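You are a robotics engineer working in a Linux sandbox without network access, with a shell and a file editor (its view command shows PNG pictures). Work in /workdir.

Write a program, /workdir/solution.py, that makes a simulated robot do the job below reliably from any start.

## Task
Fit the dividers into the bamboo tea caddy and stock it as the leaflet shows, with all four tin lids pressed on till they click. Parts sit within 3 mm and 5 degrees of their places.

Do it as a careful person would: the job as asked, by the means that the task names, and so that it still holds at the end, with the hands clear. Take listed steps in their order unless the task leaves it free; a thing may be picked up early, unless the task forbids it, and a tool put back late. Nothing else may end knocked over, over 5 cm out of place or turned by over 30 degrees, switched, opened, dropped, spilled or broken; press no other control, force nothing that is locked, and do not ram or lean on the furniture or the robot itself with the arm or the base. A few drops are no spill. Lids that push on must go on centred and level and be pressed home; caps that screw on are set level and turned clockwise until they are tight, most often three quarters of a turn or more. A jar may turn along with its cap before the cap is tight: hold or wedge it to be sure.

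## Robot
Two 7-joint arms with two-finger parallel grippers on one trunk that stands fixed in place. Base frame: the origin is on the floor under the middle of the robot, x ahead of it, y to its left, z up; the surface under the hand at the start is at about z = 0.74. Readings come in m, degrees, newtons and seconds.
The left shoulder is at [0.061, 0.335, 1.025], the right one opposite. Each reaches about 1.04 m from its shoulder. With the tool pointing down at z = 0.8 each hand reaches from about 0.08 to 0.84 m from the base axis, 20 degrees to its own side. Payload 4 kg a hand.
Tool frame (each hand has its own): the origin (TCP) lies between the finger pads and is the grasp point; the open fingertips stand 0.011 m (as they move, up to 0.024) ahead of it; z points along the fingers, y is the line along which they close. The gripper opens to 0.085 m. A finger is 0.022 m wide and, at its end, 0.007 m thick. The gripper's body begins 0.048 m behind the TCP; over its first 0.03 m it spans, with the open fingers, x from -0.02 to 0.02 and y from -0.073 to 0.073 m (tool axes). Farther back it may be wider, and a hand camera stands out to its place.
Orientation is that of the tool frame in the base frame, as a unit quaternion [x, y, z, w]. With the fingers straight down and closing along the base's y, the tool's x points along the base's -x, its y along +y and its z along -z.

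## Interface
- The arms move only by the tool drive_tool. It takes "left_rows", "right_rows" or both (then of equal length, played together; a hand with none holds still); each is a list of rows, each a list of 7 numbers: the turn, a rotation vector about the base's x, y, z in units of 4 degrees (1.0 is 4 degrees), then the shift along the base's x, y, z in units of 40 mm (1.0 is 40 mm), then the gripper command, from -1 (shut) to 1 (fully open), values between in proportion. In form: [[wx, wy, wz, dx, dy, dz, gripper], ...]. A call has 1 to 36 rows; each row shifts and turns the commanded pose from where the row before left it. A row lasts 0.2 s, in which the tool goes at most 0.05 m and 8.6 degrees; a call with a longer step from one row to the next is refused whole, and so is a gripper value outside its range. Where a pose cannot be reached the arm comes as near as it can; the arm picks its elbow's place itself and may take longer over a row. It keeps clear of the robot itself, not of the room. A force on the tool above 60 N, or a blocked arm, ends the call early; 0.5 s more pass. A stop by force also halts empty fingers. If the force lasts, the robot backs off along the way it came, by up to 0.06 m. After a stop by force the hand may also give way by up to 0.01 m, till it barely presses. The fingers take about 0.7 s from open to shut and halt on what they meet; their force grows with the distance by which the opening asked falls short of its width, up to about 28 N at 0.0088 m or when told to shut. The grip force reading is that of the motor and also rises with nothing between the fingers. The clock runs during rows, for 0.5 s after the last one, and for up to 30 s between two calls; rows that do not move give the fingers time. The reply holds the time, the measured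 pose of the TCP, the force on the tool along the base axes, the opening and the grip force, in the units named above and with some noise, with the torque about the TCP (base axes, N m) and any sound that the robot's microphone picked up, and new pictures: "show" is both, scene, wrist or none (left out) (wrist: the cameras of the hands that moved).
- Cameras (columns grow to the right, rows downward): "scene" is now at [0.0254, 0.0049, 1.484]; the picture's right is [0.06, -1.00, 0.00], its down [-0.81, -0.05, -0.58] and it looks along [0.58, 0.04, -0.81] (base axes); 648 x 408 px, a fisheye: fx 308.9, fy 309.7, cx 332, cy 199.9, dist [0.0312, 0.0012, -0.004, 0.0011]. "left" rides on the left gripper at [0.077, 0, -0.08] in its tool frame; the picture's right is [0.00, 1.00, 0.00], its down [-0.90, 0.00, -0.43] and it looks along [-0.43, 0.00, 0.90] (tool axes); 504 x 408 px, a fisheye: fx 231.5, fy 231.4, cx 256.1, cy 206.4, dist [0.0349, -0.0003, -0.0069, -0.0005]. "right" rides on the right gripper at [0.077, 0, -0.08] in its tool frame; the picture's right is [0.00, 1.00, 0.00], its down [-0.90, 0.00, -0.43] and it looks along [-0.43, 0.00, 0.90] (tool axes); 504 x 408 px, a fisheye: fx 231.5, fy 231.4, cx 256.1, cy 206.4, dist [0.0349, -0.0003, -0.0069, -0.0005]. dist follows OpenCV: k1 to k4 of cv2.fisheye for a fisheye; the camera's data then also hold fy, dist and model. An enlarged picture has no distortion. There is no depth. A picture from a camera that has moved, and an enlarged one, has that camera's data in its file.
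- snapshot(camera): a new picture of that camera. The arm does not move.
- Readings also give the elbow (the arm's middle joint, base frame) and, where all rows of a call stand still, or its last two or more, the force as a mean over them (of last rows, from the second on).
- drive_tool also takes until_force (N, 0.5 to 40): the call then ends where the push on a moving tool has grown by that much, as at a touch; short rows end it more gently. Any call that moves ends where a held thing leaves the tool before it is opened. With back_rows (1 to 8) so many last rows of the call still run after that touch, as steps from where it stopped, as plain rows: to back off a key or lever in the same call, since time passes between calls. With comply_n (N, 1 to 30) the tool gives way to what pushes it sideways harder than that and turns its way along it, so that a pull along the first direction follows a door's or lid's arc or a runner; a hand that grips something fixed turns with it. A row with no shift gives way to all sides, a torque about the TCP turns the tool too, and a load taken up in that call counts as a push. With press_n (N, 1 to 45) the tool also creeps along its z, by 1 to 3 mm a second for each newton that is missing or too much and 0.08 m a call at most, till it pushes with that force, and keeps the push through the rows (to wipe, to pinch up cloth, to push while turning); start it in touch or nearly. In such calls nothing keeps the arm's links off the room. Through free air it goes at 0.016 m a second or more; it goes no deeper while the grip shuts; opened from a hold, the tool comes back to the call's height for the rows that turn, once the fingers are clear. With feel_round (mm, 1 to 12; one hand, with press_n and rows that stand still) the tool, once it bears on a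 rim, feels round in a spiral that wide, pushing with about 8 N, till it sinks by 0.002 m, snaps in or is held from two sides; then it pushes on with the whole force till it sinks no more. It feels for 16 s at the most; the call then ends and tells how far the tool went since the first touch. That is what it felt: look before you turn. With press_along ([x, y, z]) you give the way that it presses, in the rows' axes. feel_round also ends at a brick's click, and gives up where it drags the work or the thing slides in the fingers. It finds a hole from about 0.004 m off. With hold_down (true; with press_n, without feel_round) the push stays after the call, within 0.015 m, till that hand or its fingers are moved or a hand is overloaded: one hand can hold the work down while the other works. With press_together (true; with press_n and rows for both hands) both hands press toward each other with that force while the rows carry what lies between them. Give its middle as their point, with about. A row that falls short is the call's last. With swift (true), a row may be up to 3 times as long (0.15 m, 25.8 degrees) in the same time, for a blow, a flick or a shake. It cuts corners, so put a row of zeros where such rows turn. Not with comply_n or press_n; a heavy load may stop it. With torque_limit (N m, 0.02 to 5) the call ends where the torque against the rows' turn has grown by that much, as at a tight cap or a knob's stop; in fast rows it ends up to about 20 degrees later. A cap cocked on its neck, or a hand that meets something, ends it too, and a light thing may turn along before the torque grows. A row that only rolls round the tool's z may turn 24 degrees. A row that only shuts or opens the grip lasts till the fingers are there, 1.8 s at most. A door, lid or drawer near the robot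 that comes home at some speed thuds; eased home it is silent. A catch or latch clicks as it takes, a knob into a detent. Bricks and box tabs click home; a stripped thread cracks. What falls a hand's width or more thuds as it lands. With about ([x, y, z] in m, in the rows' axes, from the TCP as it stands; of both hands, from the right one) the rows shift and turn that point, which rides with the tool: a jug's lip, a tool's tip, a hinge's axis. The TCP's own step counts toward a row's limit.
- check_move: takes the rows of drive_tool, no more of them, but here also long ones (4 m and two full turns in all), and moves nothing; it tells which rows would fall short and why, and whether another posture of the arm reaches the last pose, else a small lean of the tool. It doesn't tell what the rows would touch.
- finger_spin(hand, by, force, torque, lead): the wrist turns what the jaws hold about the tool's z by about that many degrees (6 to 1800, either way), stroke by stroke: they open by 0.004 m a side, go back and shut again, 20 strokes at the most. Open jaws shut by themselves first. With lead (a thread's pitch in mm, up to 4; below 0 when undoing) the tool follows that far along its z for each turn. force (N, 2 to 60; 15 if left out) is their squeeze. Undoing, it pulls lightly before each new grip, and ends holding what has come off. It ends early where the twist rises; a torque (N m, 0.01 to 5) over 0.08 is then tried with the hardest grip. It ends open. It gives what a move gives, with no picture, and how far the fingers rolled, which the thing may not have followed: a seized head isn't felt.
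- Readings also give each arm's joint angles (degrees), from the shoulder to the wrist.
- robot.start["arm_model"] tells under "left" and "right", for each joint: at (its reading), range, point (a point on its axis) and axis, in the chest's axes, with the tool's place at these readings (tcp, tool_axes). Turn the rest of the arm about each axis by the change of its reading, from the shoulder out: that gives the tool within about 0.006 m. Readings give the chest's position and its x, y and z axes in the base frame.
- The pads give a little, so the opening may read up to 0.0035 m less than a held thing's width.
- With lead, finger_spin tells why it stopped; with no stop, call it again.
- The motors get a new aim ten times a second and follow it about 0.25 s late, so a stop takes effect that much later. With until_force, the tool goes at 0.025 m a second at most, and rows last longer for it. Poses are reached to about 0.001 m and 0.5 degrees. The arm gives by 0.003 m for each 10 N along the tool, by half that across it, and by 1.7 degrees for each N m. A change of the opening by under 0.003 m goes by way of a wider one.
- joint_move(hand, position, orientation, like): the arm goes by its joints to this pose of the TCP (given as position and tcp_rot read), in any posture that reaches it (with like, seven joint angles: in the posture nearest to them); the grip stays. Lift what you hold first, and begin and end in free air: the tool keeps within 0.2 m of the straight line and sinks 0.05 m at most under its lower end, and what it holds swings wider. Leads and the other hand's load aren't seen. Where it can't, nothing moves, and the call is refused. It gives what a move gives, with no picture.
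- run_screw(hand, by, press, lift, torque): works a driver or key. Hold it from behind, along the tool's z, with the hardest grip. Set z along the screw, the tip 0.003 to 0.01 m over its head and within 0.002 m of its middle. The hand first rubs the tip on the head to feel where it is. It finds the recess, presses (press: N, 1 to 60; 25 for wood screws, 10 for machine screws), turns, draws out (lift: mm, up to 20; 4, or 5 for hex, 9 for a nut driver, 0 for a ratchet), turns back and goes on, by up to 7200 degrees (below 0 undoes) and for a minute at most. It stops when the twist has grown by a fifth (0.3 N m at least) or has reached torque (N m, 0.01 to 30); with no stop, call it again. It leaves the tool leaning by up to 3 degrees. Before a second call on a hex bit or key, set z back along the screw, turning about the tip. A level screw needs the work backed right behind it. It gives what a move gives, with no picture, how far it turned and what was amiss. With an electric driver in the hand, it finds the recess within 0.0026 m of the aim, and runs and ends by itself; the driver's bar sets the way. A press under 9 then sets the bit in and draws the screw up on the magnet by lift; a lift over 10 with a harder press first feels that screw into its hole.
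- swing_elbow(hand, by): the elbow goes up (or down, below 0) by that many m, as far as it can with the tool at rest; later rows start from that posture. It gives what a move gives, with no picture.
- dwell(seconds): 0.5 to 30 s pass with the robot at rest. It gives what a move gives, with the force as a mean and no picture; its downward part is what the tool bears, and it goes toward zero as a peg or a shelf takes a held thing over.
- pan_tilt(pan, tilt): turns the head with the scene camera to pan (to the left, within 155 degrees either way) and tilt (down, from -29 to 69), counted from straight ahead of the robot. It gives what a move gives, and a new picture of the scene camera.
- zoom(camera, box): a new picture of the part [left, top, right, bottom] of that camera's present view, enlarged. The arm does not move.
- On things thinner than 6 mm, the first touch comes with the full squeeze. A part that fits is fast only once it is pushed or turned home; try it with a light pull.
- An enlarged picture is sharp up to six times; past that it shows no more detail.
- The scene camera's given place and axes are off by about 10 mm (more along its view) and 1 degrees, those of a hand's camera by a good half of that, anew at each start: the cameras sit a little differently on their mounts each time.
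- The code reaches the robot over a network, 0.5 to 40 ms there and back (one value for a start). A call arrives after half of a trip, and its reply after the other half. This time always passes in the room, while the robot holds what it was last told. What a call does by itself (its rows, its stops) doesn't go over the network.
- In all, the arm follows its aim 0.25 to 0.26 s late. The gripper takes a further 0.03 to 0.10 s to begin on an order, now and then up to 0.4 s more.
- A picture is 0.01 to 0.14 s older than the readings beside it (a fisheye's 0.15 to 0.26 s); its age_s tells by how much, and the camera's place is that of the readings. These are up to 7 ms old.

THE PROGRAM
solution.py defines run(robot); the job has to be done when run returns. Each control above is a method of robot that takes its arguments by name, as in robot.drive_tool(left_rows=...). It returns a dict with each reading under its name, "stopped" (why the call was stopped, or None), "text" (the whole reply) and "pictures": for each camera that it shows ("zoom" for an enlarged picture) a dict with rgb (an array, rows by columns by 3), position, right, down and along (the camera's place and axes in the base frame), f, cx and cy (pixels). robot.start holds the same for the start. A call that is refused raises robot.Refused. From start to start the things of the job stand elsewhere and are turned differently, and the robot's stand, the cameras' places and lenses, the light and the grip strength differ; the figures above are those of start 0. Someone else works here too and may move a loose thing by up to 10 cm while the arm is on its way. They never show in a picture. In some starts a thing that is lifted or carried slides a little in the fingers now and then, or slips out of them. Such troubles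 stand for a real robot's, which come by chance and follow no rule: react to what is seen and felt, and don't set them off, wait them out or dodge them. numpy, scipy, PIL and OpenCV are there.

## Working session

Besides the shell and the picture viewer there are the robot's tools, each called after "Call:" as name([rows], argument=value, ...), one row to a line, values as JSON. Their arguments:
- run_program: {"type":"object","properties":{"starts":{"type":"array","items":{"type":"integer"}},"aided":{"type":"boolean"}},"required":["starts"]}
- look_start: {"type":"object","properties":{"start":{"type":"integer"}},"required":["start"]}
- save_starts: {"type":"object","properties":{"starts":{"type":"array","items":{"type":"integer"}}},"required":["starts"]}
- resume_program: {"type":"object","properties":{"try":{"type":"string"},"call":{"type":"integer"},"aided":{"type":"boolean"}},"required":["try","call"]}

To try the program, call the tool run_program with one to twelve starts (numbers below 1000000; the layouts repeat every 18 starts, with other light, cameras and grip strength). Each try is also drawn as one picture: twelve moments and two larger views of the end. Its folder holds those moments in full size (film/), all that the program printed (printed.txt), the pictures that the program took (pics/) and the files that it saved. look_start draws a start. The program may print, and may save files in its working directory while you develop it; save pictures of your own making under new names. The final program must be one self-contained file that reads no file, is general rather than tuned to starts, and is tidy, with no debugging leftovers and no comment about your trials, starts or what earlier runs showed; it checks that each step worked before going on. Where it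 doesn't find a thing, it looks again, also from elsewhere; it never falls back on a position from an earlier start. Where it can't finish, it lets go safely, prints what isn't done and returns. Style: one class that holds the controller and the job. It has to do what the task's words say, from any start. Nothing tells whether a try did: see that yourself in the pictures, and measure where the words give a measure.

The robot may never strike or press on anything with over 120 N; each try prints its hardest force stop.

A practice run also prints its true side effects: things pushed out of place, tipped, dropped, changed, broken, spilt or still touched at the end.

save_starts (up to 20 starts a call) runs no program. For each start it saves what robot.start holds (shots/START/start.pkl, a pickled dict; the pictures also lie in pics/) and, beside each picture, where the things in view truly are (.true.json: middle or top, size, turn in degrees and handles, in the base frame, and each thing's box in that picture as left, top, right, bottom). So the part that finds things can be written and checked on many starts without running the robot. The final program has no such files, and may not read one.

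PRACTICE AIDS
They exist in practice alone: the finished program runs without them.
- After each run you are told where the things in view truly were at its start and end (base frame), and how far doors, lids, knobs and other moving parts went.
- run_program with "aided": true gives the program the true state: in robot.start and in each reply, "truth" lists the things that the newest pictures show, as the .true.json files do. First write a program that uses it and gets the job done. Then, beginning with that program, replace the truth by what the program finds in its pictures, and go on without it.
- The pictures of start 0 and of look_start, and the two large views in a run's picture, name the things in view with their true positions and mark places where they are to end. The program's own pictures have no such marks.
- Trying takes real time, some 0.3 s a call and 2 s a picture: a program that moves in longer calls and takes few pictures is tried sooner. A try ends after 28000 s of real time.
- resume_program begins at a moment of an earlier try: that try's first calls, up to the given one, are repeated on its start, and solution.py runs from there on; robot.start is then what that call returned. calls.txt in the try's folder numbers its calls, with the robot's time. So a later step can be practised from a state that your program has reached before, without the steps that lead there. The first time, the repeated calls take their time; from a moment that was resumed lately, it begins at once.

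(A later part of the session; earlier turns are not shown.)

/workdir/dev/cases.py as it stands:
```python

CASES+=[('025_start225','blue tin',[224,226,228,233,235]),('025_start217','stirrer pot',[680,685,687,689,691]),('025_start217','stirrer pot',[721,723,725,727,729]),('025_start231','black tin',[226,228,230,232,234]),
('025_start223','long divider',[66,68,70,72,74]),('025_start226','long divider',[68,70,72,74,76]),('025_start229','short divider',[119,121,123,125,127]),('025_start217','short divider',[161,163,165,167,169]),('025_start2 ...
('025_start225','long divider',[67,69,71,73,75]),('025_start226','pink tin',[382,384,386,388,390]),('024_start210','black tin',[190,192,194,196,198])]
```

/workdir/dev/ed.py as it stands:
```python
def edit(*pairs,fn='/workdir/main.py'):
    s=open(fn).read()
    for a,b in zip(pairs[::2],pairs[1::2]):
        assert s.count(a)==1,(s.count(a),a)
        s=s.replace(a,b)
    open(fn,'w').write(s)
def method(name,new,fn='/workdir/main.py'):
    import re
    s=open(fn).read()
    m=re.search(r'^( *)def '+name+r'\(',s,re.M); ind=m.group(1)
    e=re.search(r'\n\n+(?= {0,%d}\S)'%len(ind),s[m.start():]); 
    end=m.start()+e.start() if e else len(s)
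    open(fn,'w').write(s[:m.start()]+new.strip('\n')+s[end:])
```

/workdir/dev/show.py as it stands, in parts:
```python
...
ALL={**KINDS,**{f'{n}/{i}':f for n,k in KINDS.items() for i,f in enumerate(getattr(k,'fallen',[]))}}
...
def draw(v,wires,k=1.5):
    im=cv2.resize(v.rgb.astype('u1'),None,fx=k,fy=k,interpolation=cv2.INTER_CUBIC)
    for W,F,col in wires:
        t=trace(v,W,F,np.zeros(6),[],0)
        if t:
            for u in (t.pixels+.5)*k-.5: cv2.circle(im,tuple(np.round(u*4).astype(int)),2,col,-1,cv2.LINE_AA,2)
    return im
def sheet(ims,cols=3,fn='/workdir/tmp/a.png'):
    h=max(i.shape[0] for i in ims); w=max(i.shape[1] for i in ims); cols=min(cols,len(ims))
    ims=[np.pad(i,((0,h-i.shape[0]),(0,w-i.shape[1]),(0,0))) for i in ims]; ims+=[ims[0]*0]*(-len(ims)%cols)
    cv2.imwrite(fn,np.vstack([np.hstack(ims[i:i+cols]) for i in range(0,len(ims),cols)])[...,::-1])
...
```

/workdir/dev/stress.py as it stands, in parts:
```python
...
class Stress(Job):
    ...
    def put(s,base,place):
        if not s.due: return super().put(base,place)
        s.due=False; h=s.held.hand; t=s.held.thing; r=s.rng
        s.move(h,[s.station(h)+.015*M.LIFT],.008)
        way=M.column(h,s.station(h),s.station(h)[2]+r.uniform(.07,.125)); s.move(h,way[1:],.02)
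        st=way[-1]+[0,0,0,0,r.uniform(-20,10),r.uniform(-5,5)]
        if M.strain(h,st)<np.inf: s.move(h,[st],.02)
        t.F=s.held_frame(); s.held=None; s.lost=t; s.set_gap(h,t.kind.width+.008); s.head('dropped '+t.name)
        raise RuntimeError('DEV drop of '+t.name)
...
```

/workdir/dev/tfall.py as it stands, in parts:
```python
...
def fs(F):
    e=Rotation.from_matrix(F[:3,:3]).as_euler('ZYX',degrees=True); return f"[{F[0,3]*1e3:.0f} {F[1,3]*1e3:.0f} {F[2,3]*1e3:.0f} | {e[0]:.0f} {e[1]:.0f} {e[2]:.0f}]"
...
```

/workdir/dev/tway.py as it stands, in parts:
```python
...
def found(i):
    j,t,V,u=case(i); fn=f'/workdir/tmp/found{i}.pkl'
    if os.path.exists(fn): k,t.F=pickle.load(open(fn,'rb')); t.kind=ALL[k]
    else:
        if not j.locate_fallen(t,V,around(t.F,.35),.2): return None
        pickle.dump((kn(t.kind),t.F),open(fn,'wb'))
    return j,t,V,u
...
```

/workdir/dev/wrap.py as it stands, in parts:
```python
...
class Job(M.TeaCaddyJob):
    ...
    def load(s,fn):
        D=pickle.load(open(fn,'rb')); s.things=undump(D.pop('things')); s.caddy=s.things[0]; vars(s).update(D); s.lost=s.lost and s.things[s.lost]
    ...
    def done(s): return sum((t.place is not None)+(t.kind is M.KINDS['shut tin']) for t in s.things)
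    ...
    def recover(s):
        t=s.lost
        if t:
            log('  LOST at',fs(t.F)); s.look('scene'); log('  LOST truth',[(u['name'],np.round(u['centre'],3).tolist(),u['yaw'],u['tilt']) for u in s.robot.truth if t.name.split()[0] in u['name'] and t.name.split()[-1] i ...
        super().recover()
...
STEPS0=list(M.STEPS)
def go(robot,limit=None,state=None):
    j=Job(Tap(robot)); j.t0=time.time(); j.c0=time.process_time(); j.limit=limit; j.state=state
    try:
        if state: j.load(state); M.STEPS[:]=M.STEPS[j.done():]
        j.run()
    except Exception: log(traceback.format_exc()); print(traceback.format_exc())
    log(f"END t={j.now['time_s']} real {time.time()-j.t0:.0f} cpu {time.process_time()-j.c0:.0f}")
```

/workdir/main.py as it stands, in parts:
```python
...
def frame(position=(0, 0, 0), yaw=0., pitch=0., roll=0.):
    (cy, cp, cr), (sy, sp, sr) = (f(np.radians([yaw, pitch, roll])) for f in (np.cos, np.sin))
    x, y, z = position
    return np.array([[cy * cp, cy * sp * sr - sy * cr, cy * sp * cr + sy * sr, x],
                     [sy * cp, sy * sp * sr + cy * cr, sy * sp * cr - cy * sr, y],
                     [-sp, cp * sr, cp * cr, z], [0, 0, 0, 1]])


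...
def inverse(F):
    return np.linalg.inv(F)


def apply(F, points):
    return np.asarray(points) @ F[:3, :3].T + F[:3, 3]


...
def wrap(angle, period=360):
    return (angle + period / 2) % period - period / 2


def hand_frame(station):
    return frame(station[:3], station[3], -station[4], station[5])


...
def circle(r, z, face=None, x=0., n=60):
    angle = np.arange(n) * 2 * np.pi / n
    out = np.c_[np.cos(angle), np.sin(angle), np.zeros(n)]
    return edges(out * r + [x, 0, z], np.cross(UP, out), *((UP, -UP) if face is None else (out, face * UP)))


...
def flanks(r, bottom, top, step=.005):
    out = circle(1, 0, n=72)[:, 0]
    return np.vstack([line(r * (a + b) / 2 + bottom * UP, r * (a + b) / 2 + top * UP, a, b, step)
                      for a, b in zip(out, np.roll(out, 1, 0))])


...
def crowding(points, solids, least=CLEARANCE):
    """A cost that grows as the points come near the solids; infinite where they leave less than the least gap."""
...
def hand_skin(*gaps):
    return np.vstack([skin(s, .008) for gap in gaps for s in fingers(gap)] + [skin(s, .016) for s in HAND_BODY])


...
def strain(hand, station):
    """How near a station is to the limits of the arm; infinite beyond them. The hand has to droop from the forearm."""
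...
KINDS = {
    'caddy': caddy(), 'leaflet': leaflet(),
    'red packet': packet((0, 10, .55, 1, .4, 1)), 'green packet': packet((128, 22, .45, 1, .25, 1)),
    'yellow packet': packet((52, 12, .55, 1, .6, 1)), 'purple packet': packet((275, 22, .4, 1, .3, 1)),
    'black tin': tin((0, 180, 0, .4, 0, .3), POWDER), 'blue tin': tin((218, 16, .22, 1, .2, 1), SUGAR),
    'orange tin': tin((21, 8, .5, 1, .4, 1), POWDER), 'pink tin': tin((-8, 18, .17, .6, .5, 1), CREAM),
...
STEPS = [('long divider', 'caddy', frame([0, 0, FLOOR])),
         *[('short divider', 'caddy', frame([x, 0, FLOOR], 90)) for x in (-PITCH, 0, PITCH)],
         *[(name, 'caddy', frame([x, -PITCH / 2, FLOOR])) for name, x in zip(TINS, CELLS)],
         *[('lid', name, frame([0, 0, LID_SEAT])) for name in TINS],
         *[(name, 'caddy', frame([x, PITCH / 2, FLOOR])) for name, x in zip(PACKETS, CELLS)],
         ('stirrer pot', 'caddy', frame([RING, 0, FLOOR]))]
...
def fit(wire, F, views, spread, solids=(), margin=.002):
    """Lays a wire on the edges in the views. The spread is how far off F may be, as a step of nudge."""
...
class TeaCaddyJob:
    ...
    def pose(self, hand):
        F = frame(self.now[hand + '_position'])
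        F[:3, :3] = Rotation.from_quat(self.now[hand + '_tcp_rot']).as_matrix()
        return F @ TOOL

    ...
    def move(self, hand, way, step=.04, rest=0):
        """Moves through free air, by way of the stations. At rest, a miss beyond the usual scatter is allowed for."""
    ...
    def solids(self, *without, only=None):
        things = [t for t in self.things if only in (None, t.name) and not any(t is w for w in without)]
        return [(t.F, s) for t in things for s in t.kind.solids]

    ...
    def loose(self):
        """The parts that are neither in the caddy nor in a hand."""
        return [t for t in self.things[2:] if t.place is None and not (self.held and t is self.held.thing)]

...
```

```bash
cd /workdir/dev; python - <<'E'
from ed import *
edit('''def go(robot,limit=None,state=None):''','''def go(robot,limit=None,state=None,lost=None):''',
'''        if state: j.load(state); M.STEPS[:]=M.STEPS[j.done():]
''','''        if state: j.load(state); M.STEPS[:]=M.STEPS[j.done():]
        if lost:
            j.lost=min((t for t in j.loose() if t.name==lost[0]),key=lambda t:np.linalg.norm(t.F[:2,3]-lost[1][:2])); j.lost.F=M.frame(lost[1]); j.parked=set()
            for h in M.SHOULDER: j.aim[h]=j.pose(h); j.gap[h]=max(j.now[h+'_finger_gap'],0)
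        if state and j.lost: j.recover()
''',fn='wrap.py')
E
cat > ../solution.py <<'E'
import sys
sys.path.insert(0,'/workdir/dev')
import wrap
def run(robot):
    wrap.go(robot,limit=6,state='/workdir/runs/025_start225/state0209.pkl',lost=('blue tin',[.488,-.126,.88]))
E
sed -n 55,68p ../runs/025_start223/calls.txt; ls ../runs/025_start2{23,26,29,31,17}/state* | tr '\n' ' ' | sed 's#../runs/025_##g'
```

```text
55 144.6 s drive_tool
56 144.6 s snapshot
57 147.6 s drive_tool
58 147.6 s snapshot
59 149.7 s drive_tool
60 151.4 s drive_tool
61 152.7 s drive_tool
62 155.2 s drive_tool
63 157.4 s drive_tool
64 157.4 s snapshot
65 161.2 s drive_tool
66 161.2 s snapshot
67 164.5 s drive_tool
68 164.5 s snapshot
start217/state0054.pkl start217/state0087.pkl start217/state0113.pkl start217/state0147.pkl start217/state0158.pkl start217/state0224.pkl start217/state0249.pkl start217/state0272.pkl start217/state0295.pkl start217/state0326.pkl start217/state0337.pkl start217/state0380.pkl start217/state0391.pkl start217/state0432.pkl start217/state0443.pkl start217/state0484.pkl start217/state0512.pkl start217/state0535.pkl start217/state0548.pkl start217/state0610.pkl start217/state0639.pkl start217/state0664.pkl start217/state0677.pkl start217/state0770.pkl start223/state0054.pkl start226/state0055.pkl start226/state0065.pkl start226/state0210.pkl start226/state0238.pkl start226/state0264.pkl start226/state0290.pkl start226/state0315.pkl start226/state0338.pkl start226/state0368.pkl start226/state0379.pkl start226/state0413.pkl start226/state0424.pkl start226/state0465.pkl start226/state0476.pkl start226/state0520.pkl start226/state0548.pkl start226/state0559.pkl start226/state0596.pkl start226/state0620.pkl start226/state0652.pkl start226/state0678.pkl start226/state0701.pkl start226/state0715.pkl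 start226/state0776.pkl start226/state0801.pkl start229/state0054.pkl start229/state0079.pkl start229/state0105.pkl start229/state0116.pkl start231/state0054.pkl start231/state0079.pkl start231/state0105.pkl start231/state0131.pkl start231/state0144.pkl start231/state0210.pkl start231/state0223.pkl start231/state0289.pkl start231/state0312.pkl start231/state0335.pkl start231/state0360.pkl start231/state0371.pkl start231/state0416.pkl start231/state0427.pkl start231/state0471.pkl start231/state0482.pkl start231/state0522.pkl start231/state0548.pkl start231/state0571.pkl start231/state0602.pkl 
```

Call:
resume_program(try="025_start225", call=218, aided=true)

```text
start 225: the program ran to its end; ended at 657 s after 57 calls; force stops 0; side effects: none; picture: runs/027_start225/film.png
truly, at the start (base frame, m): bamboo tea caddy middle [0.47, 0.048, 0.762], turned 167.0 degrees; long divider middle [0.475, 0.438, 0.766], turned 0.0 degrees; short divider middle [0.475, 0.4, 0.766], turned -90.0 degrees; short divider middle [0.475, 0.362, 0.766], turned -90.0 degrees; short divider middle [0.475, 0.324, 0.766], turned -90.0 degrees; black coffee tin middle [0.4, -0.529, 0.771], turned 40.0 degrees; blue sugar tin middle [0.487, -0.127, 0.771], turned -17.0 degrees; orange cocoa tin middle [0.447, -0.279, 0.775], turned -86.0 degrees; pink whitener tin middle [0.311, -0.152, 0.771], turned -53.0 degrees; red tea packet middle [0.423, -0.392, 0.801], turned 92.0 degrees; green tea packet middle [0.76, -0.349, 0.797], turned -62.0 degrees; yellow tea packet middle [0.593, 0.257, 0.801], turned -90.0 degrees; purple tea packet middle [0.591, -0.526, 0.797], turned 179.0 degrees; stirrer pot middle [0.794, 0.359, 0.789], turned -85.0 degrees; tin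 lid middle [0.346, -0.318, 0.756], turned -177.0 degrees; tin lid middle [0.358, -0.237, 0.755], turned -90.0 degrees
truly, at the end (base frame, m): bamboo tea caddy middle [0.471, 0.048, 0.762], turned 166.0 degrees; long divider middle [0.498, 0.041, 0.77], turned -14.0 degrees; short divider middle [0.565, 0.024, 0.77], turned 167.0 degrees; short divider middle [0.498, 0.04, 0.77], turned 167.0 degrees; short divider middle [0.431, 0.057, 0.77], turned 167.0 degrees; black coffee tin middle [0.607, 0.051, 0.779], turned 131.0 degrees; blue sugar tin middle [0.54, 0.067, 0.779], turned 76.0 degrees; orange cocoa tin middle [0.447, -0.279, 0.775], turned -86.0 degrees; pink whitener tin middle [0.311, -0.152, 0.771], turned -53.0 degrees; red tea packet middle [0.423, -0.392, 0.801], turned 92.0 degrees; green tea packet middle [0.76, -0.349, 0.797], turned -62.0 degrees; yellow tea packet middle [0.593, 0.257, 0.801], turned -90.0 degrees; purple tea packet middle [0.591, -0.526, 0.797], turned 179.0 degrees; stirrer pot middle [0.794, 0.359, 0.789], turned -85.0 degrees; tin lid middle [0.346, -0.318, 0.756], turned -177.0 degrees; tin lid middle [0.358, -0.237, 0.755], turned -90.0 degrees
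Stopped: dev limit. Not done: orange tin, pink tin, lid, lid, lid, lid, red packet, green packet, yellow packet, purple packet, stirrer pot, the last check
```

```bash
cd /workdir/runs/027_start225; cut -c1-220 dev.txt | grep -v "fit \|look #" | head -40; cat > /workdir/solution.py <<'E'
import sys
sys.path.insert(0,'/workdir/dev')
import wrap
def run(robot):
    wrap.go(robot,limit=2,state='/workdir/runs/025_start223/state0054.pkl',lost=('long divider',[.583,.337,.88]))
E
```

```text
  LOST at [488.0 -126.0 880.0 | 0.0 0.0 0.0]
  LOST truth [('blue sugar tin', [0.545, -0.134, 0.775], -63.0, 176)]
  FOUND True blue tin/0 [544.6 -148.2 737.0 | 0.0 -1.0 -0.2] TRUE-err [ 0.  -1.1 -3. ] yaw 0.0 tilt 180 [6, 8, 10, 15, 17] cpu 16
== blue tin #18 t=562.5 real 82 cpu 16
  via left cost 9.1 lean 30 to [ 0.533  0.067  0.816  0.832 30.     0.   ]
  pick blue tin left cost 2.3 room 0.02 from [ 0.537 -0.148  0.806  0.129 31.028 -0.201] (0.0) to [ 0.533  0.067  0.816  0.832 30.     0.   ] (1.7) 
    closed {'left': ([-0.4, 0.4, 0.3], 0.0564, [42, 57, -28, 77, 68, 53, -100])}
  picked 0.0564 26.0 [-0.4, 0.4, 0.3]
    meeting 2.847454762683668 180 [  0.5    0.     0.95  80.1  -44.27 -14.04]
    closed {'left': ([1.5, 0.3, -1.2], 0.0564, [-22, 44, -60, 106, -6, 22, -101]), 'right': ([0.7, 0.2, -0.1], 0.0551, [-32, 57, -40, 108, -62, 50, -23])}
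    held [1.1 0.0 -5.2 | 0.0 -0.8 -0.1] TRUE-err [-1.1  0.5  0.5] yaw 0.0 tilt 1 caddy TRUE-err [-1.1  1.  -1.3] yaw -0.1 tilt 0 SLID
    held [1.5 -0.2 -7.4 | 0.0 -1.2 -0.1] TRUE-err [-0.5 -0.8 -1.6] yaw 0.0 tilt 0 caddy TRUE-err [-1.2  0.7 -0.9] yaw -0.1 tilt 0 SLID
     #49 t=636.1 drive_tool {'until_force': 4} ([0.5333, 0.0675, 0.8238], [0.2, 0.3, 0.3], 0.0551) stopped in row 11 (right hand): touch 
    settle 0 [ 0.3  0.5 -0.7]
== orange tin #53 t=641.2 real 198 cpu 20
  !! Stopped: dev limit. Not done: orange tin, pink tin, lid, lid, lid, lid, red packet, green packet, yellow packet, purple packet, stirrer pot, the last check
END t=657.4 real 213 cpu 20
```

View /workdir/runs/027_start225/film.png

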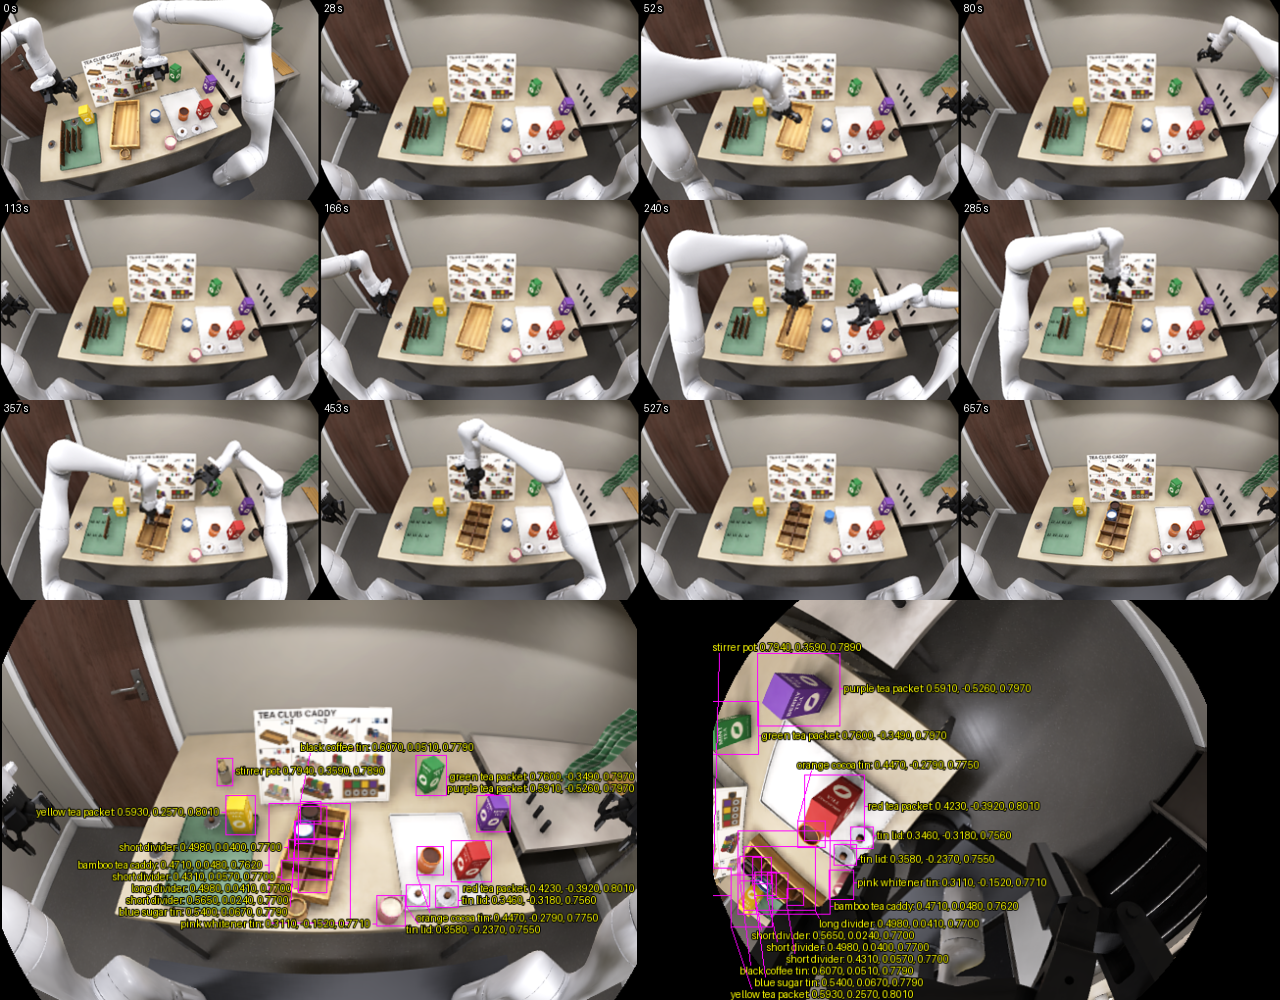

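Call:
resume_program(try="025_start223", call=63, aided=true)

```text
start 223: the program ran to its end; ended at 414 s after 93 calls; force stops 0; side effects: none; picture: runs/028_start223/film.png
truly, at the start (base frame, m): bamboo tea caddy middle [0.593, 0.052, 0.762], turned -91.0 degrees; long divider middle [0.575, 0.488, 0.766], turned 0.0 degrees; short divider middle [0.575, 0.45, 0.766], turned -90.0 degrees; short divider middle [0.575, 0.412, 0.766], turned -90.0 degrees; short divider middle [0.575, 0.374, 0.766], turned -90.0 degrees; black coffee tin middle [0.461, -0.216, 0.775], turned -94.0 degrees; blue sugar tin middle [0.695, -0.178, 0.775], turned 86.0 degrees; orange cocoa tin middle [0.564, -0.23, 0.775], turned -23.0 degrees; pink whitener tin middle [0.682, -0.46, 0.771], turned -1.0 degrees; red tea packet middle [0.635, -0.333, 0.801], turned -4.0 degrees; green tea packet middle [0.842, -0.332, 0.797], turned 19.0 degrees; yellow tea packet middle [0.522, 0.603, 0.797], turned -157.0 degrees; purple tea packet middle [0.838, -0.215, 0.797], turned -110.0 degrees; stirrer pot middle [0.43, 0.188, 0.789], turned -174.0 degrees; tin lid middle [0.56, -0.446, 0.752], turned 17.0 degrees; tin lid middle [0.414, -0.092, 0.752], turned 97.0 degrees
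truly, at the end (base frame, m): bamboo tea caddy middle [0.593, 0.052, 0.762], turned -91.0 degrees; long divider middle [0.594, 0.081, 0.77], turned -91.0 degrees; short divider middle [0.568, 0.448, 0.766], turned -90.0 degrees; short divider middle [0.575, 0.412, 0.766], turned -90.0 degrees; short divider middle [0.595, 0.15, 0.77], turned -91.0 degrees; black coffee tin middle [0.461, -0.216, 0.775], turned -94.0 degrees; blue sugar tin middle [0.695, -0.178, 0.775], turned 86.0 degrees; orange cocoa tin middle [0.564, -0.23, 0.775], turned -23.0 degrees; pink whitener tin middle [0.682, -0.46, 0.771], turned -1.0 degrees; red tea packet middle [0.635, -0.333, 0.801], turned -4.0 degrees; green tea packet middle [0.842, -0.332, 0.797], turned 19.0 degrees; yellow tea packet middle [0.522, 0.603, 0.797], turned -157.0 degrees; purple tea packet middle [0.838, -0.215, 0.797], turned -110.0 degrees; stirrer pot middle [0.43, 0.188, 0.789], turned -174.0 degrees; tin lid middle [0.56, -0.446, 0.752], turned 17.0 degrees; tin lid middle [0.414, -0.092, 0.752], turned 97.0 degrees
Trying again: something has been moved.
Stopped: dev limit. Not done: short divider, short divider, black tin, blue tin, orange tin, pink tin, lid, lid, lid, lid, red packet, green packet, yellow packet, purple packet, stirrer pot, the last check
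```

```bash
cd /workdir/runs/; cut -c1-170 027_start225/dev.txt | sed -n '/pick blue/,/held/p' | grep -v "^      fit [^b]" ; echo; cut -c1-200 028_start223/dev.txt | grep -v "fit \|look #" | head -30; cat > /workdir/solution.py <<'E'
import sys,os
sys.path.insert(0,'/workdir/dev')
import wrap
def run(robot):
    n=int(os.getcwd().split('start')[-1])
    k,lim={226:(65,1),229:(116,4),231:(144,4),217:(677,None)}[n]
    wrap.go(robot,limit=lim,state=f'/workdir/runs/025_start{n}/state{k:04d}.pkl')
E
```

```text
  pick blue tin left cost 2.3 room 0.02 from [ 0.537 -0.148  0.806  0.129 31.028 -0.201] (0.0) to [ 0.533  0.067  0.816  0.832 30.     0.   ] (1.7) 
    look #20 left land [-0.3 -0.5 -0.3 | -0.1 0.3 0.3] j [ 40  50 -33  72  61  62 -90]
      fit blue tin/0 q=0.95 n=60 d=[0.5 2.8 0.1 | -0.0 0.0 -0.0]
      fit blue tin/0 q=0.95 n=60 d=[0.5 2.8 0.1 | -0.0 0.0 -0.0]
      fit blue tin/0 q=0.96 n=60 d=[0.5 2.9 0.1 | -0.0 0.0 -0.0]
    look #22 left land [0.4 -0.9 -0.3 | -0.1 0.3 0.3] j [ 41  55 -29  76  67  54 -98]
      fit blue tin/0 q=0.95 n=60 d=[-0.1 -0.5 -0.1 | -0.0 0.0 -0.0]
    closed {'left': ([-0.4, 0.4, 0.3], 0.0564, [42, 57, -28, 77, 68, 53, -100])}
  picked 0.0564 26.0 [-0.4, 0.4, 0.3]
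    meeting 2.847454762683668 180 [  0.5    0.     0.95  80.1  -44.27 -14.04]
    look #29 right land [0.2 -0.8 -0.5 | 0.0 0.1 -0.4] j [-38  59 -34 104 -54  59 -24]
      fit blue tin q=0.47 n=120 d=[-1.3 0.7 1.9 | -0.0 -0.0 -0.1]
    look #31 right land [0.1 -0.3 -0.6 | -0.0 0.1 -0.3] j [-34  58 -38 108 -60  52 -23]
      fit blue tin q=0.48 n=120 d=[-0.5 -0.6 1.1 | -0.0 0.0 -0.0]
    closed {'left': ([1.5, 0.3, -1.2], 0.0564, [-22, 44, -60, 106, -6, 22, -101]), 'right': ([0.7, 0.2, -0.1], 0.0551, [-32, 57, -40, 108, -62, 50, -23])}
    look #42 right land [0.1 -0.3 -0.0 | -0.1 0.1 -0.1] j [ 48  34  -6  86  38  46 -74]
    look #43 left land [-0.0 0.2 -0.1 | 0.1 -0.1 0.1] j [-54  59 -52  84 -11  68 110]
      fit blue tin q=0.48 n=232 d=[1.1 0.0 -5.2 | 0.0 -0.8 -0.1]
      fit blue tin q=0.46 n=234 d=[1.0 -0.2 -6.6 | -0.0 -0.8 0.1]
      fit blue tin q=0.48 n=232 d=[1.1 0.0 -5.2 | 0.0 -0.8 -0.1]
      fit blue tin q=0.46 n=234 d=[1.0 -0.2 -6.6 | -0.0 -0.8 0.1]
    held [1.1 0.0 -5.2 | 0.0 -0.8 -0.1] TRUE-err [-1.1  0.5  0.5] yaw 0.0 tilt 1 caddy TRUE-err [-1.1  1.  -1.3] yaw -0.1 tilt 0 SLID

  LOST at [583.0 337.0 880.0 | 0.0 0.0 0.0]
  LOST truth [('long divider', [0.582, 0.49, 0.758], 1.0, 90)]
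  FOUND True long divider/0 [579.5 490.3 756.3 | 1.9 -0.2 -7.2] TRUE-err [-2.5  0.6  0.8] yaw 0.9 tilt 90 [4, 6, 8, 10, 12] cpu 51
  FOUND True long divider/0 [581.6 489.9 755.1 | 2.1 -0.3 0.9] TRUE-err [-0.4 -0.2 -0.4] yaw 1.1 tilt 90 [14, 16, 18, 20, 22] cpu 59
== long divider #23 t=259.5 real 174 cpu 111
  via left cost 6.0 lean 0 to [ 0.594  0.082  0.793 88.207  0.     0.   ]
  pick long divider left cost 4.7 room 0.02 from [0.668 0.493 0.778 2.095 0.326 0.866] (0.0) to [ 0.594  0.082  0.793 88.207  0.     0.   ] (0.1) 
      search short divider 0.96 [570.2 444.7 741.0 | 0.0 0.0 0.0] [0.8, 0.74, 0.73, 0.7]
  !! Trying again: something has been moved.
  via left cost 5.0 lean 0 to [ 0.594  0.082  0.793 88.207  0.     0.   ]
  pick long divider left cost 3.8 room 0.02 from [0.654 0.492 0.778 2.095 0.326 0.866] (0.4) to [ 0.594  0.082  0.793 88.207  0.     0.   ] (0.1) 
    closed {'left': ([-0.5, -0.8, -0.4], 0.0442, [-14, 56, 2, 67, -1, 56, 14])}
  picked 0.0442 19.1 [-0.5, -0.8, -0.4]
    meeting 1.1437812067665518 180 [   0.5     0.      0.95 -155.    -10.     30.  ]
    closed {'left': ([-0.2, 0.3, 0.0], 0.0442, [1, 28, -44, 107, 32, 24, 96]), 'right': ([-0.3, 0.7, 0.1], 0.0052, [-10, 61, -40, 65, -28, 70, 25])}
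    held [0.3 -0.2 0.9 | -0.5 0.6 -0.4] TRUE-err [-0.1  1.  -0.2] yaw -0.5 tilt 0 caddy TRUE-err [-0.   1.3 -1.3] yaw -0.7 tilt 0 
    held [-0.1 -0.4 0.4 | -0.5 0.2 -0.4] TRUE-err [ 0.1  1.5 -0.1] yaw 0.1 tilt 1 caddy TRUE-err [-0.1  0.5 -0.9] yaw -0.7 tilt 0 
== short divider #63 t=348.8 real 273 cpu 115
  pick short divider left cost 0.7 room 0.02 from [ 0.602  0.376  0.789 -0.013  0.     0.   ] (0.3) to [ 0.62   0.15   0.793 -1.751  0.     0.   ] (0.0) 
    closed {'left': ([0.6, 0.5, 1.1], 0.0054, [1, 47, 10, 86, -10, 48, 12])}
  picked 0.0054 18.1 [0.6, 0.5, 1.1]
    held [1.1 -0.1 0.4 | -0.1 -0.5 0.4] TRUE-err [-0.1 -0.  -1.4] yaw 0.3 tilt 0 caddy TRUE-err [ 1.2  0.1 -1.5] yaw 0.5 tilt 0 
    held [0.4 -0.3 1.2 | 0.2 0.1 0.3] TRUE-err [-0.7 -0.4 -0.5] yaw -0.2 tilt 1 caddy TRUE-err [ 1.1 -0.3 -1.3] yaw 0.6 tilt 0 
     #85 t=392.6 drive_tool {'until_force': 8} ([0.6189, 0.1496, 0.7929], [0.2, -1.0, -0.3], 0.0053) stopped in row 7 (left hand): touch 
== short divider #89 t=398.1 real 325 cpu 117
  !! Stopped: dev limit. Not done: short divider, short divider, black tin, blue tin, orange tin, pink tin, lid, lid, lid, lid, red packet, green packet, yellow packet, purple packet, stirrer pot, the
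END t=413.6 real 336 cpu 117
```

Call:
resume_program(try="025_start226", call=65, aided=true)

```text
start 226: the program ran to its end; ended at 294 s after 52 calls; force stops 0; side effects: none; picture: runs/029_start226/film.png
truly, at the start (base frame, m): bamboo tea caddy middle [0.641, 0.152, 0.762], turned -82.0 degrees; long divider middle [0.609, 0.58, 0.766], turned 0.0 degrees; short divider middle [0.609, 0.542, 0.766], turned -90.0 degrees; short divider middle [0.609, 0.504, 0.766], turned -90.0 degrees; short divider middle [0.609, 0.466, 0.766], turned -90.0 degrees; black coffee tin middle [0.595, -0.253, 0.775], turned -90.0 degrees; blue sugar tin middle [0.526, -0.081, 0.775], turned -83.0 degrees; orange cocoa tin middle [0.909, -0.165, 0.771], turned 165.0 degrees; pink whitener tin middle [0.594, -0.36, 0.771], turned 65.0 degrees; red tea packet middle [0.746, -0.152, 0.801], turned -165.0 degrees; green tea packet middle [0.651, -0.153, 0.801], turned 60.0 degrees; yellow tea packet middle [0.869, 0.493, 0.797], turned -24.0 degrees; purple tea packet middle [0.702, -0.245, 0.801], turned -14.0 degrees; stirrer pot middle [0.685, 0.69, 0.789], turned -11.0 degrees; tin lid middle [0.511, -0.237, 0.755], turned -24.0 degrees; tin lid middle [0.706, -0.378, 0.752], turned -179.0 degrees
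truly, at the end (base frame, m): bamboo tea caddy middle [0.641, 0.152, 0.762], turned -82.0 degrees; long divider middle [0.637, 0.181, 0.77], turned 98.0 degrees; short divider middle [0.609, 0.542, 0.766], turned -90.0 degrees; short divider middle [0.609, 0.505, 0.766], turned -90.0 degrees; short divider middle [0.609, 0.466, 0.766], turned -90.0 degrees; black coffee tin middle [0.595, -0.253, 0.775], turned -90.0 degrees; blue sugar tin middle [0.526, -0.081, 0.775], turned -83.0 degrees; orange cocoa tin middle [0.909, -0.165, 0.771], turned 165.0 degrees; pink whitener tin middle [0.594, -0.36, 0.771], turned 65.0 degrees; red tea packet middle [0.746, -0.152, 0.801], turned -165.0 degrees; green tea packet middle [0.651, -0.153, 0.801], turned 60.0 degrees; yellow tea packet middle [0.869, 0.493, 0.797], turned -24.0 degrees; purple tea packet middle [0.702, -0.245, 0.801], turned -14.0 degrees; stirrer pot middle [0.685, 0.69, 0.789], turned -11.0 degrees; tin lid middle [0.511, -0.237, 0.755], turned -24.0 degrees; tin lid middle [0.706, -0.378, 0.752], turned -179.0 degrees
Stopped: dev limit. Not done: short divider, short divider, short divider, black tin, blue tin, orange tin, pink tin, lid, lid, lid, lid, red packet, green packet, yellow packet, purple packet, stirrer pot, the last check
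```

Call:
resume_program(try="025_start229", call=116, aided=true)

```text
start 229: the program ran to its end; ended at 417 s after 67 calls; force stops 0; side effects: none; picture: runs/030_start229/film.png
truly, at the start (base frame, m): bamboo tea caddy middle [0.568, 0.004, 0.762], turned -91.0 degrees; long divider middle [0.552, 0.463, 0.766], turned 0.0 degrees; short divider middle [0.552, 0.425, 0.766], turned -90.0 degrees; short divider middle [0.553, 0.387, 0.766], turned -90.0 degrees; short divider middle [0.553, 0.349, 0.766], turned -90.0 degrees; black coffee tin middle [0.523, -0.365, 0.775], turned -139.0 degrees; blue sugar tin middle [0.386, -0.031, 0.771], turned 70.0 degrees; orange cocoa tin middle [0.529, -0.27, 0.775], turned 21.0 degrees; pink whitener tin middle [0.721, -0.517, 0.771], turned 147.0 degrees; red tea packet middle [0.63, -0.32, 0.801], turned -90.0 degrees; green tea packet middle [0.863, -0.274, 0.797], turned 21.0 degrees; yellow tea packet middle [0.671, 0.283, 0.801], turned -90.0 degrees; purple tea packet middle [0.43, -0.315, 0.801], turned 91.0 degrees; stirrer pot middle [0.412, 0.186, 0.789], turned -93.0 degrees; tin lid middle [0.5, -0.531, 0.752], turned 31.0 degrees; tin lid middle [0.408, -0.237, 0.755], turned -90.0 degrees
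truly, at the end (base frame, m): bamboo tea caddy middle [0.568, 0.004, 0.762], turned -91.0 degrees; long divider middle [0.569, 0.032, 0.77], turned -92.0 degrees; short divider middle [0.567, -0.036, 0.77], turned -91.0 degrees; short divider middle [0.569, 0.032, 0.77], turned -91.0 degrees; short divider middle [0.571, 0.101, 0.77], turned -91.0 degrees; black coffee tin middle [0.523, -0.365, 0.775], turned -139.0 degrees; blue sugar tin middle [0.386, -0.031, 0.771], turned 70.0 degrees; orange cocoa tin middle [0.529, -0.27, 0.775], turned 21.0 degrees; pink whitener tin middle [0.721, -0.517, 0.771], turned 147.0 degrees; red tea packet middle [0.63, -0.32, 0.801], turned -90.0 degrees; green tea packet middle [0.863, -0.274, 0.797], turned 21.0 degrees; yellow tea packet middle [0.671, 0.283, 0.801], turned -90.0 degrees; purple tea packet middle [0.43, -0.315, 0.801], turned 91.0 degrees; stirrer pot middle [0.412, 0.186, 0.789], turned -93.0 degrees; tin lid middle [0.5, -0.531, 0.752], turned 31.0 degrees; tin lid middle [0.408, -0.237, 0.755], turned -90.0 degrees
Stopped: dev limit. Not done: black tin, blue tin, orange tin, pink tin, lid, lid, lid, lid, red packet, green packet, yellow packet, purple packet, stirrer pot, the last check
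```

```bash
cd /workdir/dev; cat > toff.py <<'E'
from tfall import *
ims=[]
for n in (22,29,31,42):
    v,D=load('027_start225',n); u=[u for u in D.truth if 'blue' in u['name']][0]
    if D.held:
        k=ALL[D.held[0]]; F=D.held[1]@k.rest
        print(n,D.held[0],'truth in believed frame',(apply(inverse(F),u['centre'])*1e3-[0,0,31]).round(1),u['tilt'])
        ims.append(draw(v,[(KINDS['blue tin'].wire,F,(0,255,255))],1.5))
sheet(ims,3)
E
python toff.py
```

```text
29 blue tin/0 truth in believed frame [ 0.4 -0.4 -3.2] 104
31 blue tin/0 truth in believed frame [ 0.4 -0.4 -3.1] 104
42 blue tin truth in believed frame [ 1.8 -0.4 -5.7] 1
```

View /workdir/tmp/a.png

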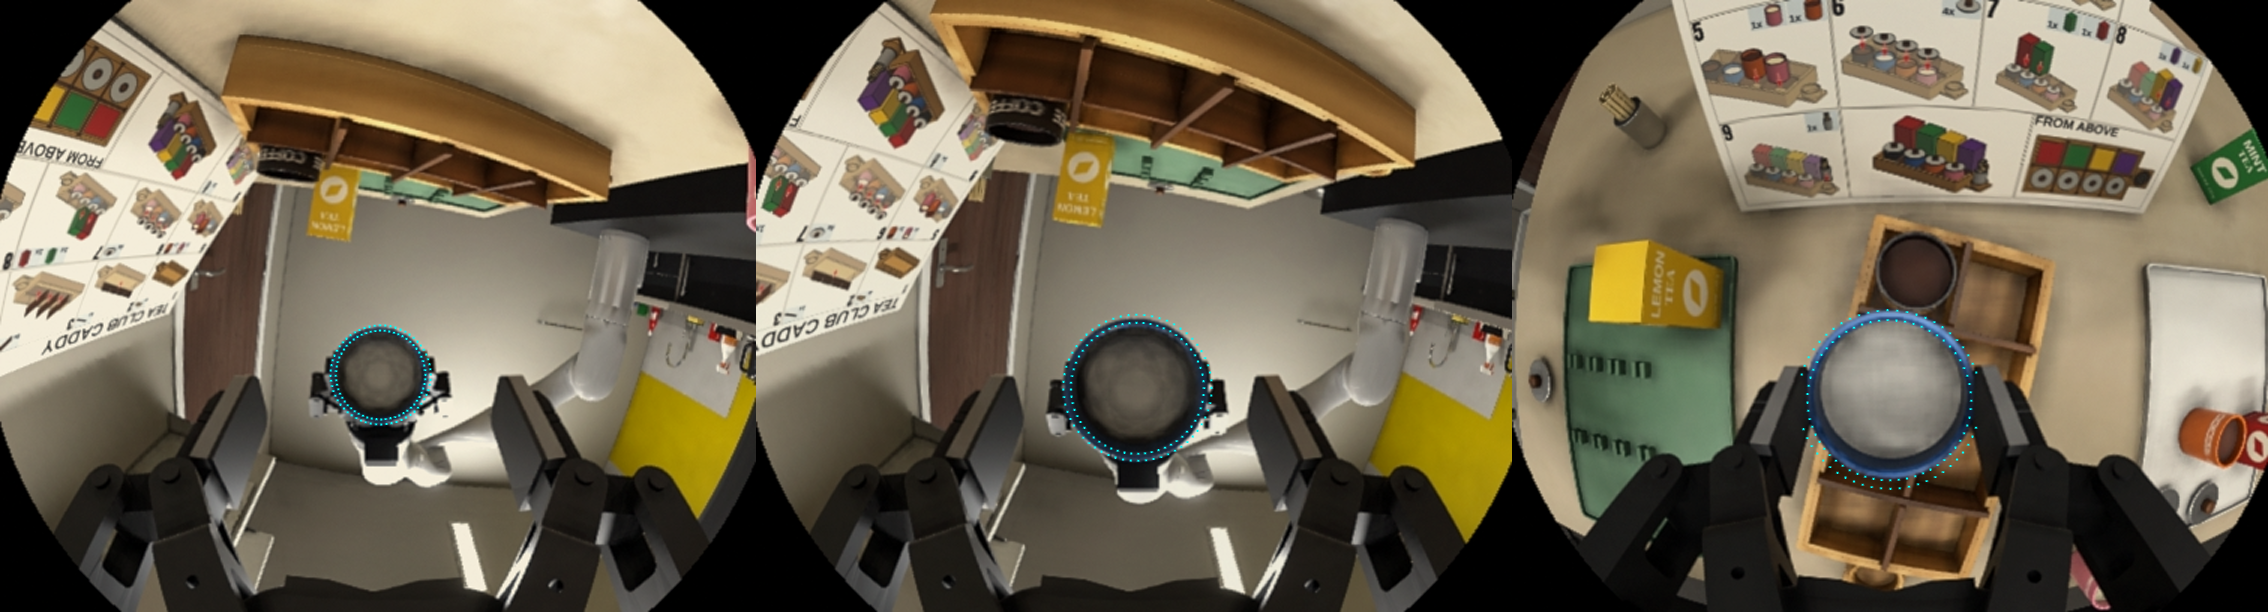

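```bash
cd /workdir/dev; cat > tinv.py <<'E'
from tway import *
j,t,V,u=found(14); print(j.table,u['centre'])
for r in (.0285,.028,.0275,.027):
    w=np.vstack([circle(r,.062),circle(.0285,0,0),flanks(.0285,0,.06)])
    x=fit(w,t.F,V,t.kind.leeway/2,j.solids(t),.005); print(r,round(x.quality,2),fs(x.F))
E
python tinv.py
```

```text
0.7387846375202396 [0.544, -0.147, 0.771]
0.0285 0.68 [544 -148 737 | 0 -0 -0]
0.028 0.63 [544 -148 739 | 0 -1 -0]
0.0275 0.64 [544 -148 738 | -0 1 -0]
0.027 0.62 [543 -148 740 | -0 0 -0]
```

```bash
cd /workdir/dev; python - <<'E'
from ed import *
edit('''        st=way[-1]+[0,0,0,0,r.uniform(-20,10),r.uniform(-5,5)]
        if M.strain(h,st)<np.inf: s.move(h,[st],.02)
''','''        for _ in range(20):
            lean=r.choice([-1,1])*r.uniform(35,65) if t.name=='lid' else r.choice([-1,1])*r.uniform(12,35) if 'tin' in t.name else r.uniform(-22,22)
            st=way[-1]+[0,0,0,0,lean,r.uniform(-8,8)]
            if M.strain(h,st)<np.inf and M.crowding(M.apply(M.hand_frame(st),M.hand_skin(.06)),s.solids(t))<1: s.move(h,[st],.02); break
''',fn='stress.py')
E
cat > ../solution.py <<'E'
import sys
sys.path.insert(0,'/workdir/dev')
import stress
def run(robot):
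    stress.go(robot,{300:[0,3,7,9,12,14,16],301:[1,2,6,8,13,15,16],302:[0,5,7,10,12,13,16],303:[1,4,9,11,14,15,16],304:[0,2,6,8,10,12,15],305:[2,3,5,9,13,14,16]})
E
```

```text
(no output)
```

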